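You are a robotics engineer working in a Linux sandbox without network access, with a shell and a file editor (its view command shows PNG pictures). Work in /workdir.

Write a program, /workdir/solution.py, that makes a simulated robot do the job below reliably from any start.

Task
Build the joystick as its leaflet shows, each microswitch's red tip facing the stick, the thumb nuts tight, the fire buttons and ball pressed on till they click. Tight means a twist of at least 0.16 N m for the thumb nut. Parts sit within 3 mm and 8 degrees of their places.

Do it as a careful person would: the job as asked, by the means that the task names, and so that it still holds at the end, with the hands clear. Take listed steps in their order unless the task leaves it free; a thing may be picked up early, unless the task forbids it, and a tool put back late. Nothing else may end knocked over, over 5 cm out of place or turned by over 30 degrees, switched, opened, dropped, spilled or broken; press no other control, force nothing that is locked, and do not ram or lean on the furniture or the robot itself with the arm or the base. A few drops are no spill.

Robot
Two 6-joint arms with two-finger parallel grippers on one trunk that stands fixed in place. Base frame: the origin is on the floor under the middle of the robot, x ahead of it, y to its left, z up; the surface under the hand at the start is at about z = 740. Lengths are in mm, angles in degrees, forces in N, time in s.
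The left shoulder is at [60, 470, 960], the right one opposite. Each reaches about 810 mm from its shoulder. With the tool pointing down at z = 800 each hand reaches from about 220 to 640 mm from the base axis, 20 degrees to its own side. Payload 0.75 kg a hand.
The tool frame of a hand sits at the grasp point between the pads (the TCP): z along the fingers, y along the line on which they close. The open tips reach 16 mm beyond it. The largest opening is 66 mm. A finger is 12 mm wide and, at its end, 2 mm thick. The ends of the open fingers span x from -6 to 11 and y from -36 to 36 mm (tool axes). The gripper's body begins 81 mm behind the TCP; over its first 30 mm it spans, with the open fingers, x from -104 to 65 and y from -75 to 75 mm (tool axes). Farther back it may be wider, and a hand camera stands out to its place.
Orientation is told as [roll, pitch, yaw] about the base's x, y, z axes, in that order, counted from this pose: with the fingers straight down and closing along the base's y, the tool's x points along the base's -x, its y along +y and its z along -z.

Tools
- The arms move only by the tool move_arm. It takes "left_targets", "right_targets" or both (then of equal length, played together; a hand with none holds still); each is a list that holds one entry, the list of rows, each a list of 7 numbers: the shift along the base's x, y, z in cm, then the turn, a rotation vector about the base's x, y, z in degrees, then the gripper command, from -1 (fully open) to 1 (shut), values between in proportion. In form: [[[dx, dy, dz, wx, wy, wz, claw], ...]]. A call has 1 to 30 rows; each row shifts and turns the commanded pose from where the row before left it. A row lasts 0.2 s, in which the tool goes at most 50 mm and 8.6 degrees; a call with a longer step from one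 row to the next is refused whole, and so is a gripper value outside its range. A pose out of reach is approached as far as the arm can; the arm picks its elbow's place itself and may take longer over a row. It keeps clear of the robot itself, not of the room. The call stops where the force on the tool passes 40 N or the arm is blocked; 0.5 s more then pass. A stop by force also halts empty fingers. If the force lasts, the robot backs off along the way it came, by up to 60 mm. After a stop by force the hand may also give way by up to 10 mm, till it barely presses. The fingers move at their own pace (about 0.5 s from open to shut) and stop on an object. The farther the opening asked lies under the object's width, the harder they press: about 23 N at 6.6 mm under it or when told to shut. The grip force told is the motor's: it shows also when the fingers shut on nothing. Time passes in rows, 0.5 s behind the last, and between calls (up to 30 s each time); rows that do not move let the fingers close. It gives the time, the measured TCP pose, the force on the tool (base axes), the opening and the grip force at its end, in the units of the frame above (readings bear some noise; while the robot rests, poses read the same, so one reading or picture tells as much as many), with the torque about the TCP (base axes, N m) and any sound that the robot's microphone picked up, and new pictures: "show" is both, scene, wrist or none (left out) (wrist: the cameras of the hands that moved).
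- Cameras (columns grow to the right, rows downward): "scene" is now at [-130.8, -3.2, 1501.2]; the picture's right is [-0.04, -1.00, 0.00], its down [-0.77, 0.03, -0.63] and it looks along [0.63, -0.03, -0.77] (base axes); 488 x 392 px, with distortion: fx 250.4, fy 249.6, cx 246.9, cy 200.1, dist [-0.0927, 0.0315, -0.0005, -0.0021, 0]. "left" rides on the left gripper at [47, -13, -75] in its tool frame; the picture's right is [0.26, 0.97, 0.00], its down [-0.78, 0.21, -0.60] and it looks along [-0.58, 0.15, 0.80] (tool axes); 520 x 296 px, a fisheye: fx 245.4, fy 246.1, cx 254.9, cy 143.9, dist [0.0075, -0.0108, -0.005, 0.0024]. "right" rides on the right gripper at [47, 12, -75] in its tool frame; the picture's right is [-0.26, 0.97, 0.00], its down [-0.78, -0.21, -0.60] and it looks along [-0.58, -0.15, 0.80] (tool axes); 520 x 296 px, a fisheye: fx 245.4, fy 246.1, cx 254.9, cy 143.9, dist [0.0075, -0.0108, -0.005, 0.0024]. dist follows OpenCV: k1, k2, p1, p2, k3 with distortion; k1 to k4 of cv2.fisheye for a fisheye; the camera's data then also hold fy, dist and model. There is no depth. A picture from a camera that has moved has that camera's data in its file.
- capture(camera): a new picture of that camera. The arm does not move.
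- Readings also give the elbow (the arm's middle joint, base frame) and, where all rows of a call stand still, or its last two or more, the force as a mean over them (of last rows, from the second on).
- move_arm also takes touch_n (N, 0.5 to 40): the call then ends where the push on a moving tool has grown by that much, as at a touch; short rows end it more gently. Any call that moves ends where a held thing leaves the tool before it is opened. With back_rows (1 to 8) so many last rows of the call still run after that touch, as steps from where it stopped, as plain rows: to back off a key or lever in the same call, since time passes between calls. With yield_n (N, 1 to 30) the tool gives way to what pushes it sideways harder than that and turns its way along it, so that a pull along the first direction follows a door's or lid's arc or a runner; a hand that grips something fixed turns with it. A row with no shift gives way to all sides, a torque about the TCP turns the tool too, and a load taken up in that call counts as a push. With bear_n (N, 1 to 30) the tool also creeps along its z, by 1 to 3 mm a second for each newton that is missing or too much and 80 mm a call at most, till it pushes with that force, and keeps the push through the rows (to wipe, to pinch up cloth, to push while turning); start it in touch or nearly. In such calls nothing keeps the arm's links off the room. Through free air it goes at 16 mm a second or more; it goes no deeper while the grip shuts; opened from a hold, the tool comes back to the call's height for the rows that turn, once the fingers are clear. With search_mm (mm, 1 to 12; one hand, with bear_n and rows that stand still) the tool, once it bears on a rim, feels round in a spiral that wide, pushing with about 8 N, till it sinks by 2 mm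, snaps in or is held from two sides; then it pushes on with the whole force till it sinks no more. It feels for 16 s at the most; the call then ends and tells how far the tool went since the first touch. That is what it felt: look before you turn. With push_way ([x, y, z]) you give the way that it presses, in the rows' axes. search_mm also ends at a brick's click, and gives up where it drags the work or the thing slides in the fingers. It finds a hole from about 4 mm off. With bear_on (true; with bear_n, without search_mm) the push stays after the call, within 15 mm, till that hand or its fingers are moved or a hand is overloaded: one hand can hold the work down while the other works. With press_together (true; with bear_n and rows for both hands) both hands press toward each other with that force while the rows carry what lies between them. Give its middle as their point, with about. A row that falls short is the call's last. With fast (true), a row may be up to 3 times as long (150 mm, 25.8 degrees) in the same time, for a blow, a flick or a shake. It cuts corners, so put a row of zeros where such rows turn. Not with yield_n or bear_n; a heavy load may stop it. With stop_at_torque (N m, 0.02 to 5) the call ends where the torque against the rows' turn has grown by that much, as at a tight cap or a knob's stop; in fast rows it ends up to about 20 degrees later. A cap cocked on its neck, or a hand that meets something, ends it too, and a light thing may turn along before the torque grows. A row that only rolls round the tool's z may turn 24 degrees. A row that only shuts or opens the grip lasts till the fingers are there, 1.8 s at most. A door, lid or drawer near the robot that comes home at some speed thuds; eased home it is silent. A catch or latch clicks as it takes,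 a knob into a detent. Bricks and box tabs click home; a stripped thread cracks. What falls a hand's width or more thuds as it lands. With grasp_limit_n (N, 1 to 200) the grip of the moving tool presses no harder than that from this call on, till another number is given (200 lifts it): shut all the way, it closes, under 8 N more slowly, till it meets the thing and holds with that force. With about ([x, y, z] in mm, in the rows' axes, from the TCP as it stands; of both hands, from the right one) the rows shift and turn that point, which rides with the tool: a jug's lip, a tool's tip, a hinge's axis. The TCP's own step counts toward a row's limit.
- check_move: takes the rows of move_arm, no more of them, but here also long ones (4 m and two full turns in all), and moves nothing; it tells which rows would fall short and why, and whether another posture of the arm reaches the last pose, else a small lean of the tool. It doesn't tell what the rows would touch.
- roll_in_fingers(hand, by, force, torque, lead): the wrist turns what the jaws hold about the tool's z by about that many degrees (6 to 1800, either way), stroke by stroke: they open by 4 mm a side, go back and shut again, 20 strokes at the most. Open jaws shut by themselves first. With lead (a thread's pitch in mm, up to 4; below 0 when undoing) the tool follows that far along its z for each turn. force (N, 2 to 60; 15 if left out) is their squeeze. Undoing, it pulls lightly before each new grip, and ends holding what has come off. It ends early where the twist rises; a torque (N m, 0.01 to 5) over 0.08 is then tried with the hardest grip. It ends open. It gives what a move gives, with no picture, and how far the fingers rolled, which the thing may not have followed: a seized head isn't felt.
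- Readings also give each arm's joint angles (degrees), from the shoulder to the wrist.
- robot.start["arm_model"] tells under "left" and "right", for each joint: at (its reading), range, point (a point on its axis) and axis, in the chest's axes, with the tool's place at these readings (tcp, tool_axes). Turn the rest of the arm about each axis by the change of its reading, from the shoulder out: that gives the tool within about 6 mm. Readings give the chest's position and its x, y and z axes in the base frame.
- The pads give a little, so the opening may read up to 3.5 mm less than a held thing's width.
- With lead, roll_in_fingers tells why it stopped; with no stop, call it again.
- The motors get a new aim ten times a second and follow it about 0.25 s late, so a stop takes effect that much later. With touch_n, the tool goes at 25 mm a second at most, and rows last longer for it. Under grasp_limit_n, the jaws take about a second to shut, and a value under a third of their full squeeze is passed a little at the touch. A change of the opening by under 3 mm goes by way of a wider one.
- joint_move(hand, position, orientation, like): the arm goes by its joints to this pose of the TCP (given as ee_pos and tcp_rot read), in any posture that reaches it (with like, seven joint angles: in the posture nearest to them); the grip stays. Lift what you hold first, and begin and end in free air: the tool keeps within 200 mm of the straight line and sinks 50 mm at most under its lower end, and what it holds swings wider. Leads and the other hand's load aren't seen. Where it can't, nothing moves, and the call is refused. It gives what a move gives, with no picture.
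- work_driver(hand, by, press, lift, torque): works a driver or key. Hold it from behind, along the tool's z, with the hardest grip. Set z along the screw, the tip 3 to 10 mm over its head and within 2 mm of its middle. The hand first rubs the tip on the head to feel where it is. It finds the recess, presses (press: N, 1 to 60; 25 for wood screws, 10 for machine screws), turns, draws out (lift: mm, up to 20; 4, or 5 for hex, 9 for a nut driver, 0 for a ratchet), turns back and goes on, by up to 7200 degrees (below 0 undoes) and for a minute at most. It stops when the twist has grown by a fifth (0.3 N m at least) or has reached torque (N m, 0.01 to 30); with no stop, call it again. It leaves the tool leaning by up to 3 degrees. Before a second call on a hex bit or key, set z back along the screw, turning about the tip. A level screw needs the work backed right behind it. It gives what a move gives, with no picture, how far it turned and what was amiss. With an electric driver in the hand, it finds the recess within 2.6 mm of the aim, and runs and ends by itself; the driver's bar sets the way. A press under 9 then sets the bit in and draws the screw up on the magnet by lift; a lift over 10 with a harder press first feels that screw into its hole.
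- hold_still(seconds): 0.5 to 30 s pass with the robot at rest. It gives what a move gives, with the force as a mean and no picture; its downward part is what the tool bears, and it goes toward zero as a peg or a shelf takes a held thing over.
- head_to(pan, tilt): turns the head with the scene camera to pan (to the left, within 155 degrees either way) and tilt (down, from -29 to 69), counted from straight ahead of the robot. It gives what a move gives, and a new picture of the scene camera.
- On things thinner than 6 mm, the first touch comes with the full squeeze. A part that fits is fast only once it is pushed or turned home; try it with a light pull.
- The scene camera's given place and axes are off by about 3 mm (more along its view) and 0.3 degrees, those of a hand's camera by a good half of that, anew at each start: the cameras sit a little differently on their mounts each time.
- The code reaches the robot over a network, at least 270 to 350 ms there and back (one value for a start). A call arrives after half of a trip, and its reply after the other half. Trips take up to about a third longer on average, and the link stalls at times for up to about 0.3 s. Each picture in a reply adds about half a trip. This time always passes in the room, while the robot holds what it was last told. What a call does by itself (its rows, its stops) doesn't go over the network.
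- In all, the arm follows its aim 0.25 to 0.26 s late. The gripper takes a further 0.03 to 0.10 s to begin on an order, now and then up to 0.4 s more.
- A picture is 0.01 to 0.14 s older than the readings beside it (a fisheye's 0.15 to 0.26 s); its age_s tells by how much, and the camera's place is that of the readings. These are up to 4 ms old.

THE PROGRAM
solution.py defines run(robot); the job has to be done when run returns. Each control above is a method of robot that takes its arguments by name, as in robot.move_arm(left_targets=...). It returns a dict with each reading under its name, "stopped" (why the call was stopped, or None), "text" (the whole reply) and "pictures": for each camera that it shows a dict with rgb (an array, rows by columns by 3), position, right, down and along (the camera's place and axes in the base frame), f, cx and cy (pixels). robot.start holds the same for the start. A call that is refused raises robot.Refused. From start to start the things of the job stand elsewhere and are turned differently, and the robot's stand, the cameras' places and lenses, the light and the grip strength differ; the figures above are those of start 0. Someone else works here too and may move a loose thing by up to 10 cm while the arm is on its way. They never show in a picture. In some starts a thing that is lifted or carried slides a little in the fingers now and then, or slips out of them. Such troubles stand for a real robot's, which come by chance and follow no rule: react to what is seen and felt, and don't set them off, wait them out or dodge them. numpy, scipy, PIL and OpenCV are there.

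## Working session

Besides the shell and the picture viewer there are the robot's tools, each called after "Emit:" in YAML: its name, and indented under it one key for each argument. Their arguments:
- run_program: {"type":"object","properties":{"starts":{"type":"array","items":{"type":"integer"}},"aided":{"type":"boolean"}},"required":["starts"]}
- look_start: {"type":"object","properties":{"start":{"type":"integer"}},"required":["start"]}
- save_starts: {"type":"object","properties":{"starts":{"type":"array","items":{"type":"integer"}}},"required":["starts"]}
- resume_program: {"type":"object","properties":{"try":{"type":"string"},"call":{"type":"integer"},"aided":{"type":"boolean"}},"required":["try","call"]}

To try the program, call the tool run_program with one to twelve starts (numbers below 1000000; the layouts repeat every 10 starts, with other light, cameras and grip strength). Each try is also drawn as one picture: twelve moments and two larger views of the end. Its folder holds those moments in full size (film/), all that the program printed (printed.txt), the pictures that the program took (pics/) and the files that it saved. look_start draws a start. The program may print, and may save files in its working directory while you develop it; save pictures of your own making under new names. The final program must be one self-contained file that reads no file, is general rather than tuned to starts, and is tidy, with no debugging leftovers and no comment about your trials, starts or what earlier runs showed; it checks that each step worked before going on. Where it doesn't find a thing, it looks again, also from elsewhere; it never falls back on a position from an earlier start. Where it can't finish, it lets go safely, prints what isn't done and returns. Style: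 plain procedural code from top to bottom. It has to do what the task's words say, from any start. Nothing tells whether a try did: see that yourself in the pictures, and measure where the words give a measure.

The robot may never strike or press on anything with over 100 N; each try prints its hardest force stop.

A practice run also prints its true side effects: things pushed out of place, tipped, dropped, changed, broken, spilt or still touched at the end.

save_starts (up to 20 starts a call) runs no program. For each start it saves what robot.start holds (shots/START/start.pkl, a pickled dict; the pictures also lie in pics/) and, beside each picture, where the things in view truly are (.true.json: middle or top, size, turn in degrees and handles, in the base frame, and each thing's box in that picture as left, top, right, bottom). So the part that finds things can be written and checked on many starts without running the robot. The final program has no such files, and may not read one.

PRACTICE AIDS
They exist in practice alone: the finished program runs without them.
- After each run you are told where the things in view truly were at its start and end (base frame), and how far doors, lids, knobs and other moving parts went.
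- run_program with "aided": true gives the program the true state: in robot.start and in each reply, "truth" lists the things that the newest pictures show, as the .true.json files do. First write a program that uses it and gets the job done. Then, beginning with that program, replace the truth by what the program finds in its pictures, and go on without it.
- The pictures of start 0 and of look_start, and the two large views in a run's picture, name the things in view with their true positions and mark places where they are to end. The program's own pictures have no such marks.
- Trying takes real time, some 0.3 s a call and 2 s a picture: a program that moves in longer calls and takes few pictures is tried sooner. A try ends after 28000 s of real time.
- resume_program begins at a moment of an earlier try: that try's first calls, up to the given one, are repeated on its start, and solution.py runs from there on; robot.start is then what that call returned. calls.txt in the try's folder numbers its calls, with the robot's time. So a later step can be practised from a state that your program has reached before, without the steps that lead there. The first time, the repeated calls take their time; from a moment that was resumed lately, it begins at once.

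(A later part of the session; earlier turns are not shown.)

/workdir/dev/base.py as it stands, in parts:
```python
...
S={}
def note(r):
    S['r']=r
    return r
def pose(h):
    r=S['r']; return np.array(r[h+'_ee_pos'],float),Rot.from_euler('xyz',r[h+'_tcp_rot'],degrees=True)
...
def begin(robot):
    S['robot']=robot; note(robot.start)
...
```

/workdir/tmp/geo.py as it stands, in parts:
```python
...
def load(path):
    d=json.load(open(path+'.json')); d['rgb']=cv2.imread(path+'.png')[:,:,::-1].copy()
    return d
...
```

```bash
cd /workdir/dev; cat > track.py <<'E'
import numpy as np, cv2
from scipy.spatial.transform import Rotation as Rot

# ---------------------------------------------------------------- poses and cameras

def frame(shift=(0, 0, 0), turn=(0, 0, 0)):
    """A 4 x 4 pose from a shift (mm) and a rotation vector (degrees)."""
    T = np.eye(4)
    T[:3, :3] = Rot.from_rotvec(turn, degrees=True).as_matrix()
    T[:3, 3] = shift
    return T

def inv(T):
    out = np.eye(4)
    out[:3, :3] = T[:3, :3].T
    out[:3, 3] = -T[:3, :3].T @ T[:3, 3]
    return out

def apply(T, points):
    return np.asarray(points, float) @ T[:3, :3].T + T[:3, 3]

def turn_of(T):
    return Rot.from_matrix(T[:3, :3]).as_rotvec(degrees=True)

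def six(T):
    return np.r_[T[:3, 3], turn_of(T)]

def norm(v):
    return float(np.linalg.norm(v))

def unit(v):
    return v / (np.linalg.norm(v, axis=-1, keepdims=True) + 1e-12)

def camera_pose(pic):
    u, _, v = np.linalg.svd(np.array([pic["right"], pic["down"], pic["along"]], float).T)
    T = frame(pic["position"])
    T[:3, :3] = u @ v
    return T

def project(pic, points):
    """Pixels of points given in the camera's own frame."""
    x, y, z = points[..., 0], points[..., 1], points[..., 2]
    k = pic["dist"]
    if pic["model"] == "fisheye":
        r = np.hypot(x, y) + 1e-9
        t = np.arctan2(r, z)
        s = t * (1 + k[0] * t**2 + k[1] * t**4 + k[2] * t**6 + k[3] * t**8) / r
        u, v = s * x, s * y
    else:
        x, y = x / np.maximum(z, 1), y / np.maximum(z, 1)
        r2 = x * x + y * y
        s = 1 + k[0] * r2 + k[1] * r2**2 + k[4] * r2**3
        u = s * x + 2 * k[2] * x * y + k[3] * (r2 + 2 * x * x)
        v = s * y + k[2] * (r2 + 2 * y * y) + 2 * k[3] * x * y
    return np.stack([pic["f"] * u + pic["cx"], pic["fy"] * v + pic["cy"]], -1)

def rays(pic, pixels):
    """Unit rays, in the camera's own frame, through pixels."""
    pixels = np.asarray(pixels, float).reshape(-1, 1, 2)
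    K = np.array([[pic["f"], 0, pic["cx"]], [0, pic["fy"], pic["cy"]], [0, 0, 1]])
    undistort = cv2.fisheye.undistortPoints if pic["model"] == "fisheye" else cv2.undistortPoints
    flat = undistort(pixels, K, np.asarray(pic["dist"], float)).reshape(-1, 2)
    return unit(np.c_[flat, np.ones(len(flat))])

# ---------------------------------------------------------------- shapes

def block(x, y, half_x, half_y, z0, z1, colour, hole=None, corner=0.5, weight=1.0):
    return dict(round=False, at=np.array([x, y]), half=np.array([half_x, half_y]), z=(z0, z1),
                colour=colour, hole=hole, corner=corner, weight=weight)

def rod(x, y, radius, z0, z1, colour, hole=None, weight=1.0):
    return dict(round=True, at=np.array([x, y]), half=radius, z=(z0, z1), colour=colour, hole=hole, weight=weight)

def side_span(solid, half, eye, dirs):
    """Where rays enter and leave the endless upright prism of a solid."""
    o, d = eye[:2] - solid["at"], dirs[:, :2]
    if solid["round"]:
        a, b = (d * d).sum(1) + 1e-12, d @ o
        disc = b * b - a * (o @ o - half * half)
        root = np.sqrt(np.maximum(disc, 0))
        return np.where(disc > 0, (-b - root) / a, np.inf), np.where(disc > 0, (-b + root) / a, -np.inf)
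    d = np.where(np.abs(d) < 1e-9, 1e-9, d)
    t0, t1 = (-np.asarray(half) - o) / d, (np.asarray(half) - o) / d
    return np.minimum(t0, t1).max(1), np.maximum(t0, t1).min(1)

def cast(scene, dirs):
    """Range and expected colour along camera rays through a list of (solids, pose in the camera)."""
    depth, colour = np.full(len(dirs), np.inf), np.tile(np.array(TABLE_COLOUR, float), (len(dirs), 1))
    for solids, T in scene:
        eye, d = inv(T)[:3, 3], dirs @ T[:3, :3]
        dz = np.where(np.abs(d[:, 2]) < 1e-9, 1e-9, d[:, 2])
        for s in solids:
            za, zb = (s["z"][0] - eye[2]) / dz, (s["z"][1] - eye[2]) / dz
            top = np.minimum(za, zb)
            t0, t1 = side_span(s, s["half"], eye, d)
            t0, t1 = np.maximum(t0, top), np.minimum(t1, np.maximum(za, zb))
            if s["hole"] is not None:
                h0, h1 = side_span(s, s["hole"], eye, d)
                t0 = np.where((h0 < t0) & (t0 < h1), h1, t0)
            hit = (t0 < t1) & (t0 > 0) & (t0 < depth)
            depth[hit] = t0[hit]
            colour[hit] = np.where((t0[hit] == top[hit])[:, None], 1.0, 0.5) * s["colour"]
    return depth, colour

def outline(solids, eye, step):
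    """Points, directions and weights along the edges of solids, as seen from eye."""
    P, D, W = [], [], []
    def line(a, b, s):
        a, b = np.array(a, float), np.array(b, float)
        n = s.setdefault("counts", {}).setdefault((len(P) - first, step), max(1, int(norm(b - a) / step)))
        P.append(a + (b - a) * ((np.arange(n) + 0.5) / n)[:, None])
        D.append(np.tile(unit(b - a), (n, 1)))
        W.append(np.full(n, s["weight"]))
    for s in solids:
        if s["weight"] == 0:
            continue
        first = len(P)
        (x, y), (z0, z1) = s["at"], s["z"]
        for half in [s["half"]] + ([] if s["hole"] is None else [s["hole"]]):
            for z in (z1, z0) if z1 - z0 > 1.5 else (z1,):
                if s["round"]:
                    n = s["counts"].setdefault((len(P) - first, step), max(8, int(6.3 * half / step))) if s.setdefault("counts", {}) is not None else 0
                    a = np.arange(n) * 2 * np.pi / n
                    P.append(np.c_[x + half * np.cos(a), y + half * np.sin(a), 0 * a + z])
                    D.append(np.c_[-np.sin(a), np.cos(a), 0 * a])
                    W.append(np.full(n, s["weight"]))
                else:
                    hx, hy, c = half[0], half[1], s["corner"]
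                    for k in (-1, 1):
                        line((x - hx + c, y + k * hy, z), (x + hx - c, y + k * hy, z), s)
                        line((x + k * hx, y - hy + c, z), (x + k * hx, y + hy - c, z), s)
        if z1 - z0 < 3:
            continue
        if s["round"]:
            to_eye = eye[:2] - s["at"]
            spread = np.arccos(min(1.0, s["half"] / (norm(to_eye) + 1e-9)))
            sides = [s["half"] * np.array([np.cos(a), np.sin(a)]) for a in np.arctan2(to_eye[1], to_eye[0]) + np.array([-spread, spread])]
        else:
            sides = [s["half"] * k for k in ((1, 1), (1, -1), (-1, 1), (-1, -1))] if s["corner"] < 1 else []
        for dx, dy in sides:
            line((x + dx, y + dy, z0 + 0.7), (x + dx, y + dy, z1 - 0.7), s)
    return np.vstack(P), np.vstack(D), np.concatenate(W)

TABLE_COLOUR = (135, 155, 168)
BLACK, CREAM, STEEL, SHINY = (52, 50, 52), (205, 195, 175), (170, 170, 170), (141, 140, 139)

def sample(image, pixels):
    pixels = pixels.astype(np.float32)
    return cv2.remap(image, pixels[..., 0], pixels[..., 1], cv2.INTER_LINEAR, borderMode=cv2.BORDER_REPLICATE)

def visible_edges(pic, solids, T, others=(), step=2.0):
    """The edges of solids that show in a picture, each with the change of colour expected across it."""
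    P, D, W = outline(solids, inv(T)[:3, 3], step)
    X = apply(T, P)
    uv = project(pic, X)
    along = project(pic, apply(T, P + 0.1 * D)) - uv
    across = unit(along)[:, ::-1] * (1, -1)
    h, w = pic["free"].shape
    ok = (X[:, 2] > 0.35 * np.linalg.norm(X, axis=1)) & (uv > 3).all(1) & (uv < (w - 4, h - 4)).all(1)
    ok[ok] = pic["free"][uv[ok, 1].round().astype(int), uv[ok, 0].round().astype(int)] > 0
    index = np.flatnonzero(ok)
    if len(index) == 0:
        return index, P[:0], W[:0], uv[:0], P[:0], W[:0] > 0
    uv, across = uv[ok], across[ok]
    depth, colour = cast([(solids, T)] + list(others), rays(pic, np.vstack([uv - 0.3 * across, uv + 0.3 * across, uv - 1.6 * across, uv + 1.6 * across])))
    depth, colour = depth.reshape(4, -1), colour.reshape(4, -1, 3)
    change = colour[1] - colour[0]
    seen = np.abs(depth[:2] - np.linalg.norm(X[ok], axis=1)).min(0) < 0.012 * np.linalg.norm(X[ok], axis=1)
    seen &= np.linalg.norm(change, axis=1) > 25
    crowded = np.linalg.norm(colour[3] - colour[2] - change, axis=1) > 0.35 * np.linalg.norm(change, axis=1)
    shiny = (colour[:2] == SHINY).all(2).any(0) & (colour[:2].mean(2).min(0) > 75)
    weight = W[ok] * np.where(crowded, 0.25, 1.0)
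    return index[seen], P[ok][seen], weight[seen], across[seen], unit(change[seen]), shiny[seen]

def find_edges(pic, uv, across, change, shiny, reach):
    """How far along its normal each expected edge truly lies, and how strong it is."""
    s = np.arange(-reach - 1, reach + 1.01, 0.5)
    profile = sample(pic["smooth"], uv[:, None] + across[:, None] * s[None, :, None])
    slope = profile[:, 2:] - profile[:, :-2]
    g = np.einsum("nsc,nc->ns", slope, change)
    g = np.where(shiny[:, None], np.abs(g), g)
    peak = (g[:, 1:-1] >= g[:, :-2]) & (g[:, 1:-1] >= g[:, 2:])
    score = np.where(peak, np.sqrt(np.maximum(g[:, 1:-1], 0)), 0) * np.exp(-0.5 * (s[2:-2] / (0.8 * reach)) ** 2)
    i, n = score.argmax(1) + 1, np.arange(len(uv))
    a, b, c = g[n, i - 1], g[n, i], g[n, i + 1]
    shift = s[i + 1] + 0.25 * np.clip((a - c) / np.minimum(a - 2 * b + c, -1e-6), -1, 1)
    return shift, np.where(score.max(1) > 0, b, 0)

def fit(pic, solids, T, doubt, reaches=(8, 5, 3, 2, 2), others=(), step=2.0, pivot=(0, 0, 0)):
    """Refine the pose T of solids in the camera's frame by their edges; doubt tells how far it may be off, in its own axes."""
    prior, hinge = T, frame(pivot)
    quality, spread = 0.0, np.asarray(doubt, float)
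    for reach in reaches:
        _, P, weight, across, change, shiny = visible_edges(pic, solids, T, others, step)
        if len(P) < 8:
            return prior, 0.0, np.asarray(doubt, float)
        uv = project(pic, apply(T, P))
        shift, strength = find_edges(pic, uv, across, change, shiny, reach)
        trust = weight * np.clip((strength - 3) / 12, 0, 1)
        J = np.stack([((project(pic, apply(T @ hinge @ frame(e[:3], e[3:]) @ inv(hinge), P)) - uv) * across).sum(1) / 0.05 for e in 0.05 * np.eye(6)], 1)
        off, stiff, x = six(inv(hinge) @ inv(prior) @ T @ hinge), np.diag(1 / np.square(doubt)), np.zeros(6)
        for scale in np.geomspace(reach, max(0.5, 0.18 * reach), 6):
            w = trust / (1 + ((shift - J @ x) / scale) ** 2) ** 2 / max(0.5, 0.2 * reach) ** 2
            H = J.T @ (J * w[:, None]) + stiff
            x = np.linalg.solve(H, J.T @ (w * shift) - stiff @ off)
        T = T @ hinge @ frame(x[:3], x[3:]) @ inv(hinge)
        quality = float((weight * (strength > 5) * (np.abs(shift - J @ x) < 0.9)).sum() / weight.sum())
        spread = np.sqrt(np.diag(np.linalg.inv(H)))
    return T, quality, spread
E
cat > calib.py <<'E'
from track import *
import pickle
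from scipy.optimize import least_squares
def getpic(path,cam=None):
    r=pickle.load(open(path,'rb')); p=r['pictures'][cam] if cam else list(r['pictures'].values())[0]
    p['smooth']=cv2.GaussianBlur(p['rgb'].astype(np.float32),(0,0),0.6); p['r']=r
    return p
def openmask(p,hand):
    m=np.ones(p['rgb'].shape[:2],np.uint8)
    if hand=='left':
        L=[(0,0),(282,0),(325,295),(308,325),(130,195),(0,200)]; R=[(884,0),(700,0),(570,345),(572,390),(884,370)]
    else:
        L=[(0,0),(170,0),(325,340),(325,385),(0,370)]; R=[(884,0),(595,0),(560,290),(575,322),(760,190),(884,190)]
    for q in (L,R): cv2.fillPoly(m,[np.array([(519-x/1.7,295-y/1.7) for x,y in q]).round().astype(np.int32)],0)
    p['free']=cv2.erode(m,np.ones((5,5),np.uint8))
def draw(p,items,s=3,crop=None,g=0.7):
    im=(255*(p['rgb'][:,:,::-1]/255.)**g).astype(np.uint8); im=cv2.resize(im,None,fx=s,fy=s,interpolation=cv2.INTER_CUBIC)
    for k,(solids,T) in enumerate(items):
        _,P,w,ac,ch,sh=visible_edges(p,solids,T,[it for j,it in enumerate(items) if j!=k],1.5)
        for u in project(p,apply(T,P)): cv2.circle(im,tuple((((u+.5)*s-.5)*16).round().astype(int)),16,[(0,255,0),(255,0,255),(0,255,255),(255,255,0)][k%4],-1,cv2.LINE_AA,4)
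    if crop: im=im[int(crop[1]*s):int(crop[3]*s),int(crop[0]*s):int(crop[2]*s)]
    return im
def bundle(model,P,fixed,pics,Ts,reaches=(4,3,2,2,2),step=1.5,psig=3.0,others=None):
    names=[k for k in P if k not in fixed]; P=dict(P); P0=dict(P); Ts=list(Ts); m=len(names)
    for reach in reaches:
        sol=model(P); rows=[];rhs=[];ws=[]
        for i,(p,T) in enumerate(zip(pics,Ts)):
            idx,X,w,ac,ch,sh=visible_edges(p,sol,T,others[i] if others else (),step)
            uv=project(p,apply(T,X)); shift,st=find_edges(p,uv,ac,ch,sh,reach)
            J=np.zeros((len(X),m+6*len(pics)))
            for j,k in enumerate(names):
                s2=model({**P,k:P[k]+.001})
                for a,b in zip(s2,sol): a['counts']=b.get('counts',{})
                X2=outline(s2,inv(T)[:3,3],step)[0][idx]
                J[:,j]=((project(p,apply(T,X2))-uv)*ac).sum(1)/.001
            for j,e in enumerate(.01*np.eye(6)): J[:,m+6*i+j]=((project(p,apply(T@frame(e[:3],e[3:]),X))-uv)*ac).sum(1)/.01
            rows.append(J);rhs.append(shift);ws.append(w*np.clip((st-3)/12,0,1))
        J=np.vstack(rows);b=np.concatenate(rhs);w0=np.concatenate(ws);x=np.zeros(J.shape[1])
        K=np.diag([1/psig**2]*m+[1/20**2]*(6*len(pics))); off=np.r_[[P[k]-P0[k] for k in names],np.zeros(6*len(pics))]
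        for sc in np.geomspace(reach,max(.5,.2*reach),6):
            w=w0/(1+((b-J@x)/sc)**2)**2*4; H=J.T@(J*w[:,None])+K; x=np.linalg.solve(H,J.T@(w*b)-K@off)
        for j,k in enumerate(names): P[k]+=x[j]
        Ts=[T@frame(x[m+6*i:][:3],x[m+6*i+3:][:3]) for i,T in enumerate(Ts)]
    sd=np.sqrt(np.diag(np.linalg.inv(H)))
    print(' '.join(f'{k}={P[k]:.2f}({sd[j]:.2f})' for j,k in enumerate(names)),'med',np.median(np.abs(b-J@x)[w0>.5]).round(3))
    return P,Ts
E
cat > m2.py <<'E'
from calib import *
def model(P):
    g=type('G',(),P); S=[block(0,0,92,55,0,g.H,BLACK,hole=(g.fx,g.fy),corner=7),block(0,0,g.fx+.01,g.fy+.01,g.fz-1,g.fz,SHINY,corner=3)]
    S.append(rod(g.sx,0,g.ro,g.fz,g.hr,CREAM,hole=g.ri))
    for c,s in ((1,0),(0,1),(-1,0),(0,-1)):
        x,y,hx,hy=(g.a+g.b)/2,(g.c+g.d)/2,(g.b-g.a)/2,(g.d-g.c)/2
        S.append(block(g.sx+c*x-s*y,s*x+c*y,hx if c else hy,hy if c else hx,g.fz,g.hp,CREAM))
        for x,y in ((g.p1x,g.p1y),(g.p2x,g.p2y)): S.append(rod(g.sx+c*x-s*y,s*x+c*y,g.pr,g.hp,g.ph,STEEL,weight=.5))
    for k in (-1,1):
        S+=[rod(g.sx+k*g.px,0,g.rq,g.fz,g.hq,CREAM),rod(g.sx+k*g.px,0,g.rq2,g.hq,g.hq2,STEEL,weight=.5),rod(k*g.qx,0,g.rp,g.fz,g.hpost,BLACK),rod(k*g.qx,0,g.rs,g.hpost,g.hs,STEEL,weight=.5)]
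    return S
if __name__=='__main__':
    P=dict(sx=-19,a=14.1,b=28.6,c=-7.8,d=20.1,hp=19.5,px=46.4,hq=30,fz=9,fx=87,fy=50,H=39.5,qx=82,ro=13.5,ri=11,hr=13,p1x=16,p1y=-5,p2x=26.3,p2y=17.2,pr=1.3,ph=24,rq=4.5,rq2=2.3,hq2=37,rp=4.5,hpost=39,rs=2.5,hs=49)
    D='/workdir/runs/004_start0/'; W=frame([365,152,740],[0,0,-120]); pics=[];Ts=[]
    T0=pickle.load(open('../tmp/T.pkl','rb'))
    for i in range(9):
        p=getpic(D+f'case{i}.pkl'); openmask(p,'left'); T=inv(camera_pose(p))@W
        T=T0[f'case{i}']@frame([0,0,4]) if f'case{i}' in T0 else T@frame([-6,-3,0],[-2,1.5,0])
        T,q,_=fit(p,model(P),T,[10]*3+[4]*3,reaches=(12,8,5,3)); print(i,round(q,2),six(inv(W)@camera_pose(p)@T).round(1)); pics.append(p);Ts.append(T)
    P,Ts=bundle(model,P,[],pics,Ts,reaches=(4,4,3,3,2,2,2))
    for p,T in zip(pics,Ts): print(six(inv(W)@camera_pose(p)@T).round(1))
    pickle.dump((P,Ts),open('../tmp/caseP.pkl','wb'))
    ims=[draw(pics[i],[(model(P),Ts[i])],2.6,(90,0,440,250)) for i in (3,4,5,8)]
    cv2.imwrite('../tmp/a.png',np.vstack([np.hstack(ims[:2]),np.hstack(ims[2:])]))
E
time python3 m2.py
```

```text
0 0.66 [-6.1 -4.9 -0.7 -2.5  1.3  0.6]
1 0.7 [-4.1 -5.   3.4 -1.5  1.1 -0.4]
2 0.64 [-3.7 -3.5  2.6 -1.7  1.2 -0.3]
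3 0.63 [-6.3 -0.4  4.  -1.   1.6 -0. ]
4 0.58 [-6.1 -3.6 -0.4 -1.5  1.2  0.1]
5 0.69 [-5.  -1.1  0.4 -1.9  1.3 -0.1]
6 0.71 [-1.9 -2.8  1.5 -0.7  0.8  0.1]
7 0.69 [-3.5 -3.1  0.7 -1.1  0.6 -0.5]
8 0.6 [-5.7 -3.5 -0.8 -3.1  0.3 -0.2]
sx=-18.60(0.03) a=14.31(0.02) b=29.28(0.02) c=-8.17(0.03) d=20.61(0.03) hp=24.62(0.19) px=47.51(0.04) hq=35.64(0.21) fz=11.96(0.18) fx=90.20(0.04) fy=52.03(0.02) H=48.19(0.20) qx=81.87(0.06) ro=13.51(0.03) ri=10.99(0.03) hr=17.46(0.19) p1x=16.08(0.06) p1y=-5.15(0.05) p2x=26.19(0.05) p2y=17.61(0.05) pr=1.13(0.03) ph=30.25(0.22) rq=4.48(0.03) rq2=2.29(0.06) hq2=44.00(0.27) rp=5.22(0.04) hpost=46.90(0.23) rs=2.84(0.07) hs=56.87(0.31) med 0.283
[-8.4 -3.8 -8.9 -2.1  0.5  0.1]
[-4.8 -6.3 -4.9 -3.3  0.2 -0.4]
[-5.  -4.  -5.7 -2.3  0.8 -0.3]
[-7.7  0.1 -4.6  0.1  1.4 -0.2]
[-7.3 -2.1 -7.5 -1.7  0.7  0. ]
[-3.3 -0.6 -8.7 -1.5  0.5 -0.4]
[-5.6 -3.9 -7.6 -1.   1.   0.1]
[-6.5 -2.7 -7.1 -1.   0.1 -0.7]
[ -8.8   3.5 -13.1   0.1   0.8  -0. ]
real	0m12.:00s
user	0m13.856s
sys	0m0.201s
```

View /workdir/tmp/a.png

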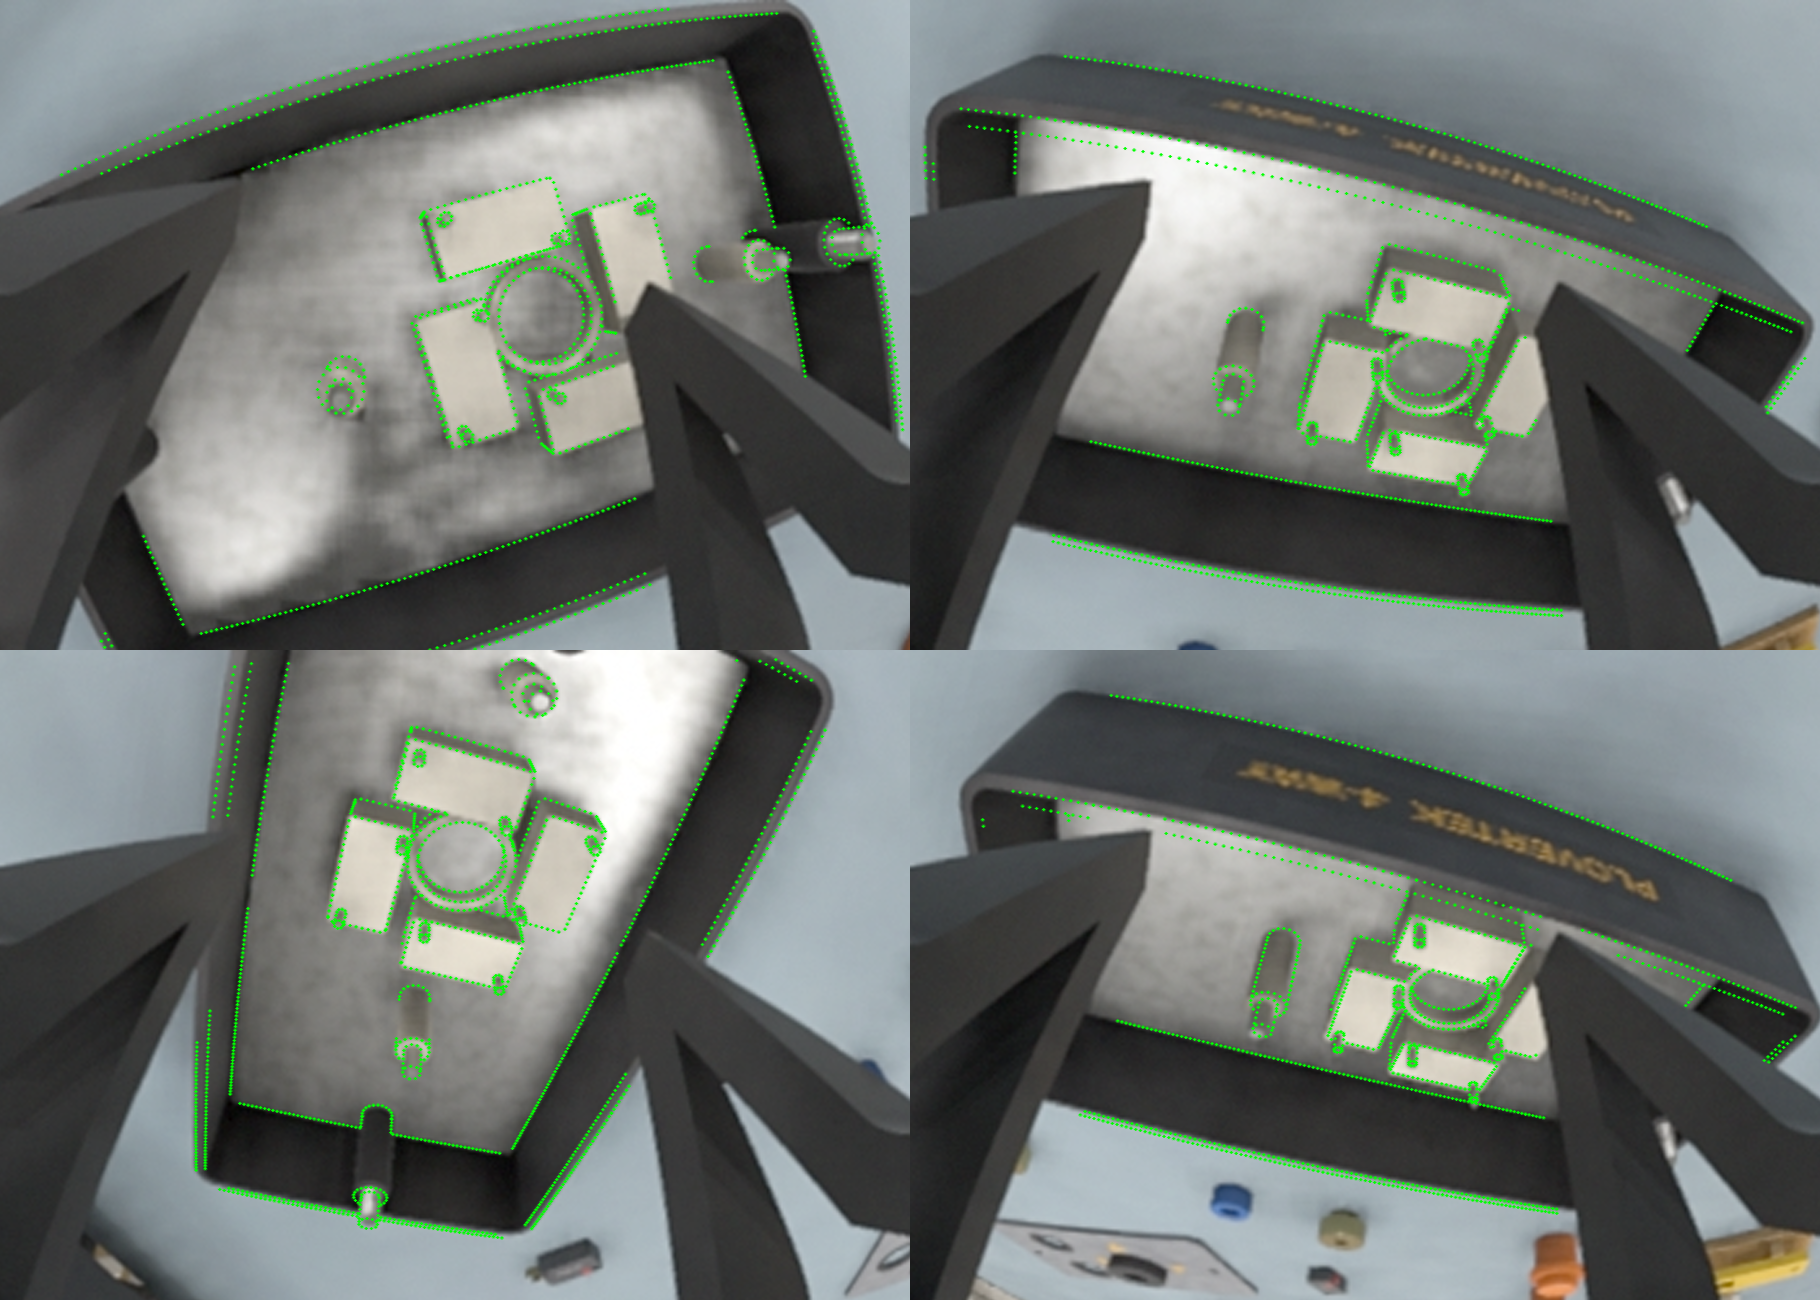

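```bash
cd /workdir/dev; python3 - <<'E'
s=open('m2.py').read()
import re
s=re.sub(r"P=dict\(sx.*","P=dict(sx=-18.6,a=14.3,b=29.2,c=-8.1,d=20.5,hp=17.5,px=47.3,hq=28.5,fz=5,fx=89,fy=52,H=36,qx=82,ro=13.5,ri=11,hr=10.5,p1x=16,p1y=-5,p2x=26.3,p2y=17.2,pr=1.2,ph=23,rq=4.5,rq2=2.3,hq2=36.5,rp=5,hpost=37,rs=2.5,hs=49)",s)
s=s.replace("T=T0[f'case{i}']@frame([0,0,4]) if f'case{i}' in T0 else T@frame([-6,-3,0],[-2,1.5,0])","T=pickle.load(open('../tmp/caseP0.pkl','rb'))[1][i]@frame([0,0,7])").replace("reaches=(12,8,5,3)","reaches=(6,5,4,3)")
open('m2.py','w').write(s)
E
cp ../tmp/caseP.pkl ../tmp/caseP0.pkl; python3 m2.py
```

```text
0 0.65 [-6.2 -5.4  2.5 -1.5  0.2 -0.1]
1 0.62 [-4.6 -5.8  4.  -5.7  3.2  0.3]
2 0.61 [-4.9 -3.6  0.7 -1.5  0.2 -0.2]
3 0.58 [-7.9  0.3  1.8 -1.2  2.2  0. ]
4 0.6 [-6.1 -4.1  2.3 -1.9  0.2 -0.1]
5 0.61 [-3.4 -1.   0.1 -2.5 -1.  -1.1]
6 0.62 [-5.1 -3.7  0.2 -0.6  1.3 -0.1]
7 0.63 [-6.5 -2.5  0.1 -1.2  1.2 -0.1]
8 0.66 [-6.4 -3.9  1.3 -2.1 -0.1 -0.6]
sx=-17.63(0.04) a=14.12(0.02) b=28.85(0.02) c=-8.09(0.03) d=20.30(0.03) hp=19.37(0.17) px=46.98(0.04) hq=30.25(0.19) fz=5.00(0.16) fx=90.28(0.04) fy=52.11(0.02) H=41.14(0.17) qx=81.26(0.06) ro=13.37(0.03) ri=10.95(0.03) hr=12.07(0.17) p1x=15.85(0.06) p1y=-5.08(0.05) p2x=25.93(0.05) p2y=17.43(0.05) pr=1.14(0.03) ph=24.78(0.21) rq=4.42(0.03) rq2=2.33(0.05) hq2=38.13(0.25) rp=5.11(0.04) hpost=38.81(0.21) rs=2.37(0.07) hs=50.54(0.30) med 0.288
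[-8.4 -4.2 -2.4 -0.3  0.6 -0.2]
[-5.3 -5.9  1.7 -3.4 -0.1 -0.5]
[-5.3 -3.8  1.5 -2.7  0.5 -0.3]
[-8.  -0.1  2.3 -0.1  1.1 -0.1]
[-7.4 -3.2 -0.3 -0.2  0.6 -0. ]
[-4.9 -0.6 -1.5 -1.3  0.3 -0.5]
[-5.3 -3.6 -0.7 -1.4  1.1 -0. ]
[-6.7 -2.5 -1.  -0.5  0.9 -0.2]
[-8.3 -0.5 -3.9  0.5  0.8 -0. ]
```

View /workdir/tmp/a.png

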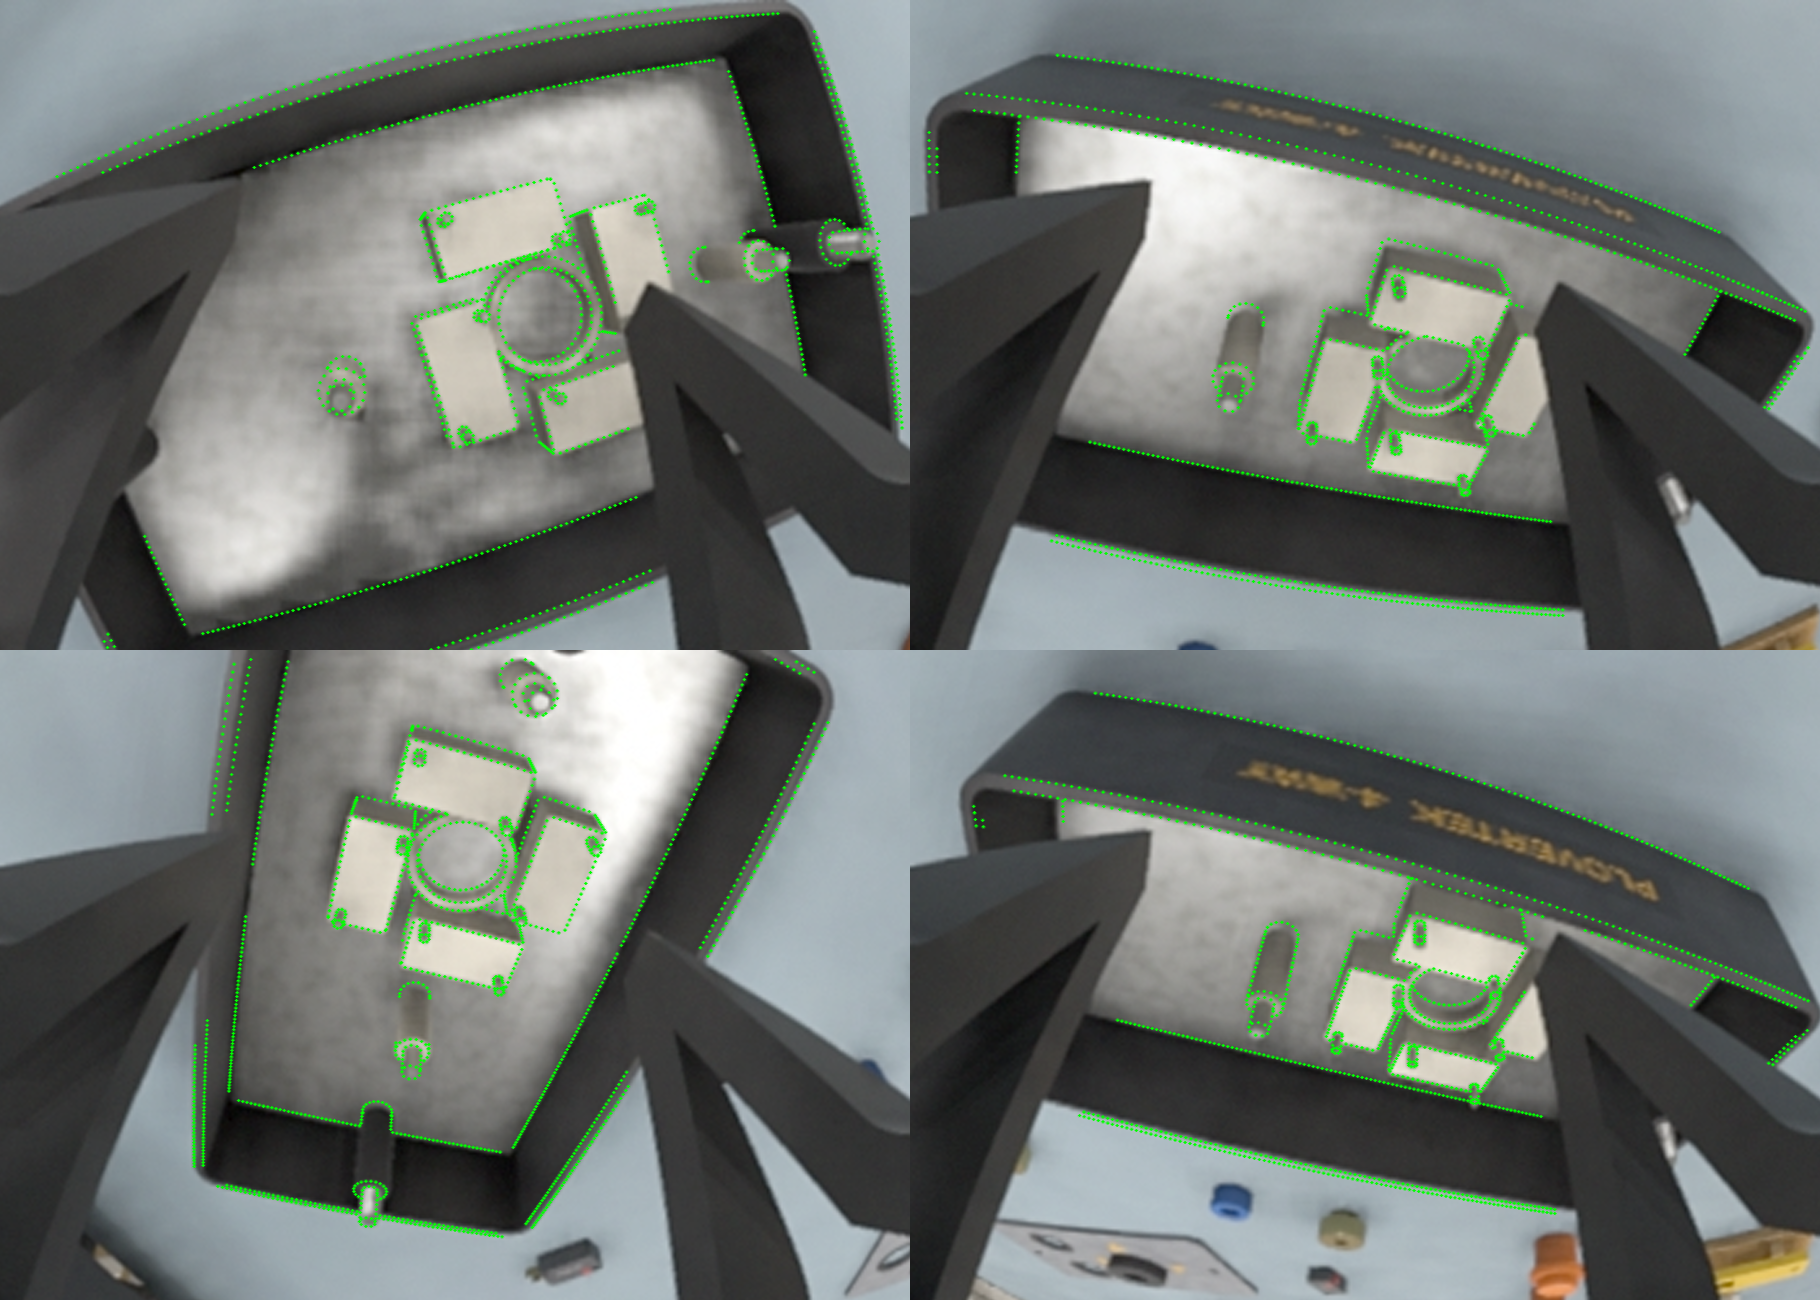

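```bash
cd /workdir/dev; python3 - <<'E'
s=open('m2.py').read()
import re
s=s.replace("block(0,0,g.fx+.01,g.fy+.01,g.fz-1,g.fz,SHINY,corner=3)]","block(0,0,g.gx,g.gy,g.fz-1,g.fz,SHINY,corner=3),block(0,0,g.fx+.1,g.fy+.1,1,2,(26,25,26),weight=0)]")
s=re.sub(r"P=dict\(sx.*","P=dict(sx=-18.9,a=14.1,b=28.7,c=-7.8,d=20.1,hp=17.5,px=46.4,hq=28,fz=6.5,gx=86.4,gy=49.5,fx=89,fy=52,H=38.4,qx=82,ro=13.3,ri=11,hr=11,p1x=16,p1y=-5,p2x=26.3,p2y=17.2,pr=1.2,ph=23,rq=4.5,rq2=2.3,hq2=36,rp=5,hpost=37,rs=2.5,hs=48)",s)
s=s.replace("T=pickle.load(open('../tmp/caseP0.pkl','rb'))[1][i]@frame([0,0,7])","T=T0[f'case{i}']@frame([0,0,6]) if f'case{i}' in T0 else T@frame([-6,-3,2],[-2,1.5,0])").replace("reaches=(6,5,4,3)","reaches=(8,6,5,4,3)")
open('m2.py','w').write(s)
E
python3 m2.py
```

```text
0 0.74 [-6.  -5.   1.5 -0.6  1.1  0.1]
1 0.82 [-3.9 -4.8  5.3 -1.2  0.3 -0.4]
2 0.76 [-3.7 -3.3  4.4 -1.5  0.6 -0.3]
3 0.8 [-6.2 -0.5  5.9 -1.5  1.5  0.1]
4 0.7 [-6.  -3.8  1.8 -0.9  0.9  0.1]
5 0.75 [-4.8 -1.   2.3 -1.5  0.9 -0.2]
6 0.8 [-2.1 -2.7  3.3 -0.6  0.7  0.3]
7 0.73 [-3.5 -3.   2.8 -0.8  0.6 -0.5]
8 0.77 [-6.4 -2.7 -0.4 -0.7  1.1  0.2]
sx=-18.01(0.03) a=13.88(0.02) b=28.41(0.02) c=-7.99(0.02) d=19.97(0.02) hp=17.11(0.10) px=46.09(0.03) hq=27.87(0.12) fz=5.56(0.10) gx=87.06(0.04) gy=49.91(0.02) fx=89.17(0.04) fy=52.14(0.02) H=36.96(0.10) qx=79.16(0.05) ro=13.09(0.03) ri=10.51(0.03) hr=10.25(0.11) p1x=15.53(0.05) p1y=-5.00(0.05) p2x=25.44(0.05) p2y=17.03(0.05) pr=1.10(0.03) ph=22.53(0.15) rq=4.35(0.02) rq2=2.30(0.05) hq2=35.44(0.20) rp=5.24(0.03) hpost=37.16(0.14) rs=2.78(0.05) hs=49.30(0.26) med 0.154
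[-6.4 -5.3  2.6 -1.1  1.1  0.2]
[-4.3 -4.9  6.5 -1.6  0.5 -0.4]
[-4.2 -3.3  5.8 -1.5  0.5 -0.3]
[-6.8 -0.4  6.9 -1.3  1.2  0. ]
[-6.5 -4.2  3.2 -1.4  0.7  0. ]
[-6.  -1.1  3.6 -1.7  0.9 -0.2]
[-2.3 -2.7  4.4 -0.8  0.7  0.2]
[-3.5 -3.1  4.  -1.1  0.6 -0.4]
[-6.7 -3.7  1.4 -1.4  0.7 -0. ]
```

```bash
cd /workdir
cat > dev/e2.py <<'E'
def run(robot):
    begin(robot); log=[]
    th=[t for t in robot.start['truth'] if t['name']=='joystick case'][0]; c=np.array(th['centre']); c[2]=750
    cmd={h:list(pose(h)) for h in ['left','right']}
    def rows(h,rs,claw=-1,show='none',tag=''):
        r=note(robot.move_arm(**{h+'_targets':[[[x[0]/10,x[1]/10,x[2]/10,x[3],x[4],x[5],claw] for x in rs]]},show=show))
        for x in rs: cmd[h]=[cmd[h][0]+np.array(x[:3]),Rot.from_rotvec(x[3:6],degrees=True)*cmd[h][1]]
        log.append(dict(tag=tag,h=h,cp=cmd[h][0].copy(),cR=cmd[h][1].as_matrix(),r=r))
        if r['stopped'] or 'short' in r['text']: print(tag,r['text'][:300])
        return r
    def to(h,p,e,**kw):
        R=Rot.from_euler('xyz',e,degrees=True) if not isinstance(e,Rot) else e
        dp=np.array(p)-cmd[h][0]; dr=(R*cmd[h][1].inv()).as_rotvec(degrees=True)
        n=int(max(np.linalg.norm(dp)/35,np.linalg.norm(dr)/8))+1
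        while n>28: rows(h,[list(dp/n)+list(dr/n)]*20); dp=dp*(n-20)/n; dr=dr*(n-20)/n; n-=20
        return rows(h,[list(dp/n)+list(dr/n)]*n+[[0]*6],**kw)
    def view(h,pt,dist,e,**kw):
        R=Rot.from_euler('xyz',e,degrees=True); T=R.as_matrix()@np.diag([-1.,1,-1]); s=-1 if h=='left' else 1
        cc=np.array([47,13*s,-75.]); d=-cc/np.linalg.norm(cc)
        return to(h,np.array(pt)-T@(cc+d*dist),R,show='wrist',**kw)
    for h,o,s in (('left','right',1),('right','left',-1)):
        to(o,[300,-330*s,1000],[0,0,0])
        for yaw in (-50,20,80,-120):
            view(h,c,175,[0,0,yaw*s],tag='cal')
        for e in ([0,-25,-50*s],[15,-10,-50*s],[-15,-10,-50*s],[0,-20,0]):
            view(h,c,185,e,tag='cal')
        view(h,c,300,[0,-10,-50*s],tag='cal')
        view(h,c,165,[0,0,-40*s],tag='cal')
        for ax in range(6):
            u=np.zeros(6); u[ax]=2 if ax<3 else 1
            for sg in [1]*6+[-1]*12+[1]*6:
                rows(h,[sg*u],tag=f'step{ax}')
            
        for ax in range(3):
            for sg in (1,-1,-1,1):
                u=np.zeros(6); u[ax]=14*sg; rows(h,[u/2,u/2,0*u],tag='back',show='wrist')
        for k in range(5): log.append(dict(tag='creep',h=h,cp=cmd[h][0].copy(),cR=cmd[h][1].as_matrix(),r=note(robot.hold_still(seconds=2))))
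        to(h,[300,330*s,900],[0,0,0])
        to(h,[330,330*s,960],[0,-80,0])
        for cl in (-1,-0.4,0.1,0.5,1): rows(h,[[0]*6]*4,claw=cl,show='wrist',tag='fing')
    pickle.dump(log,open('log.pkl','wb'))
E
cat dev/base.py dev/e2.py > solution.py
```

```text
(no output)
```

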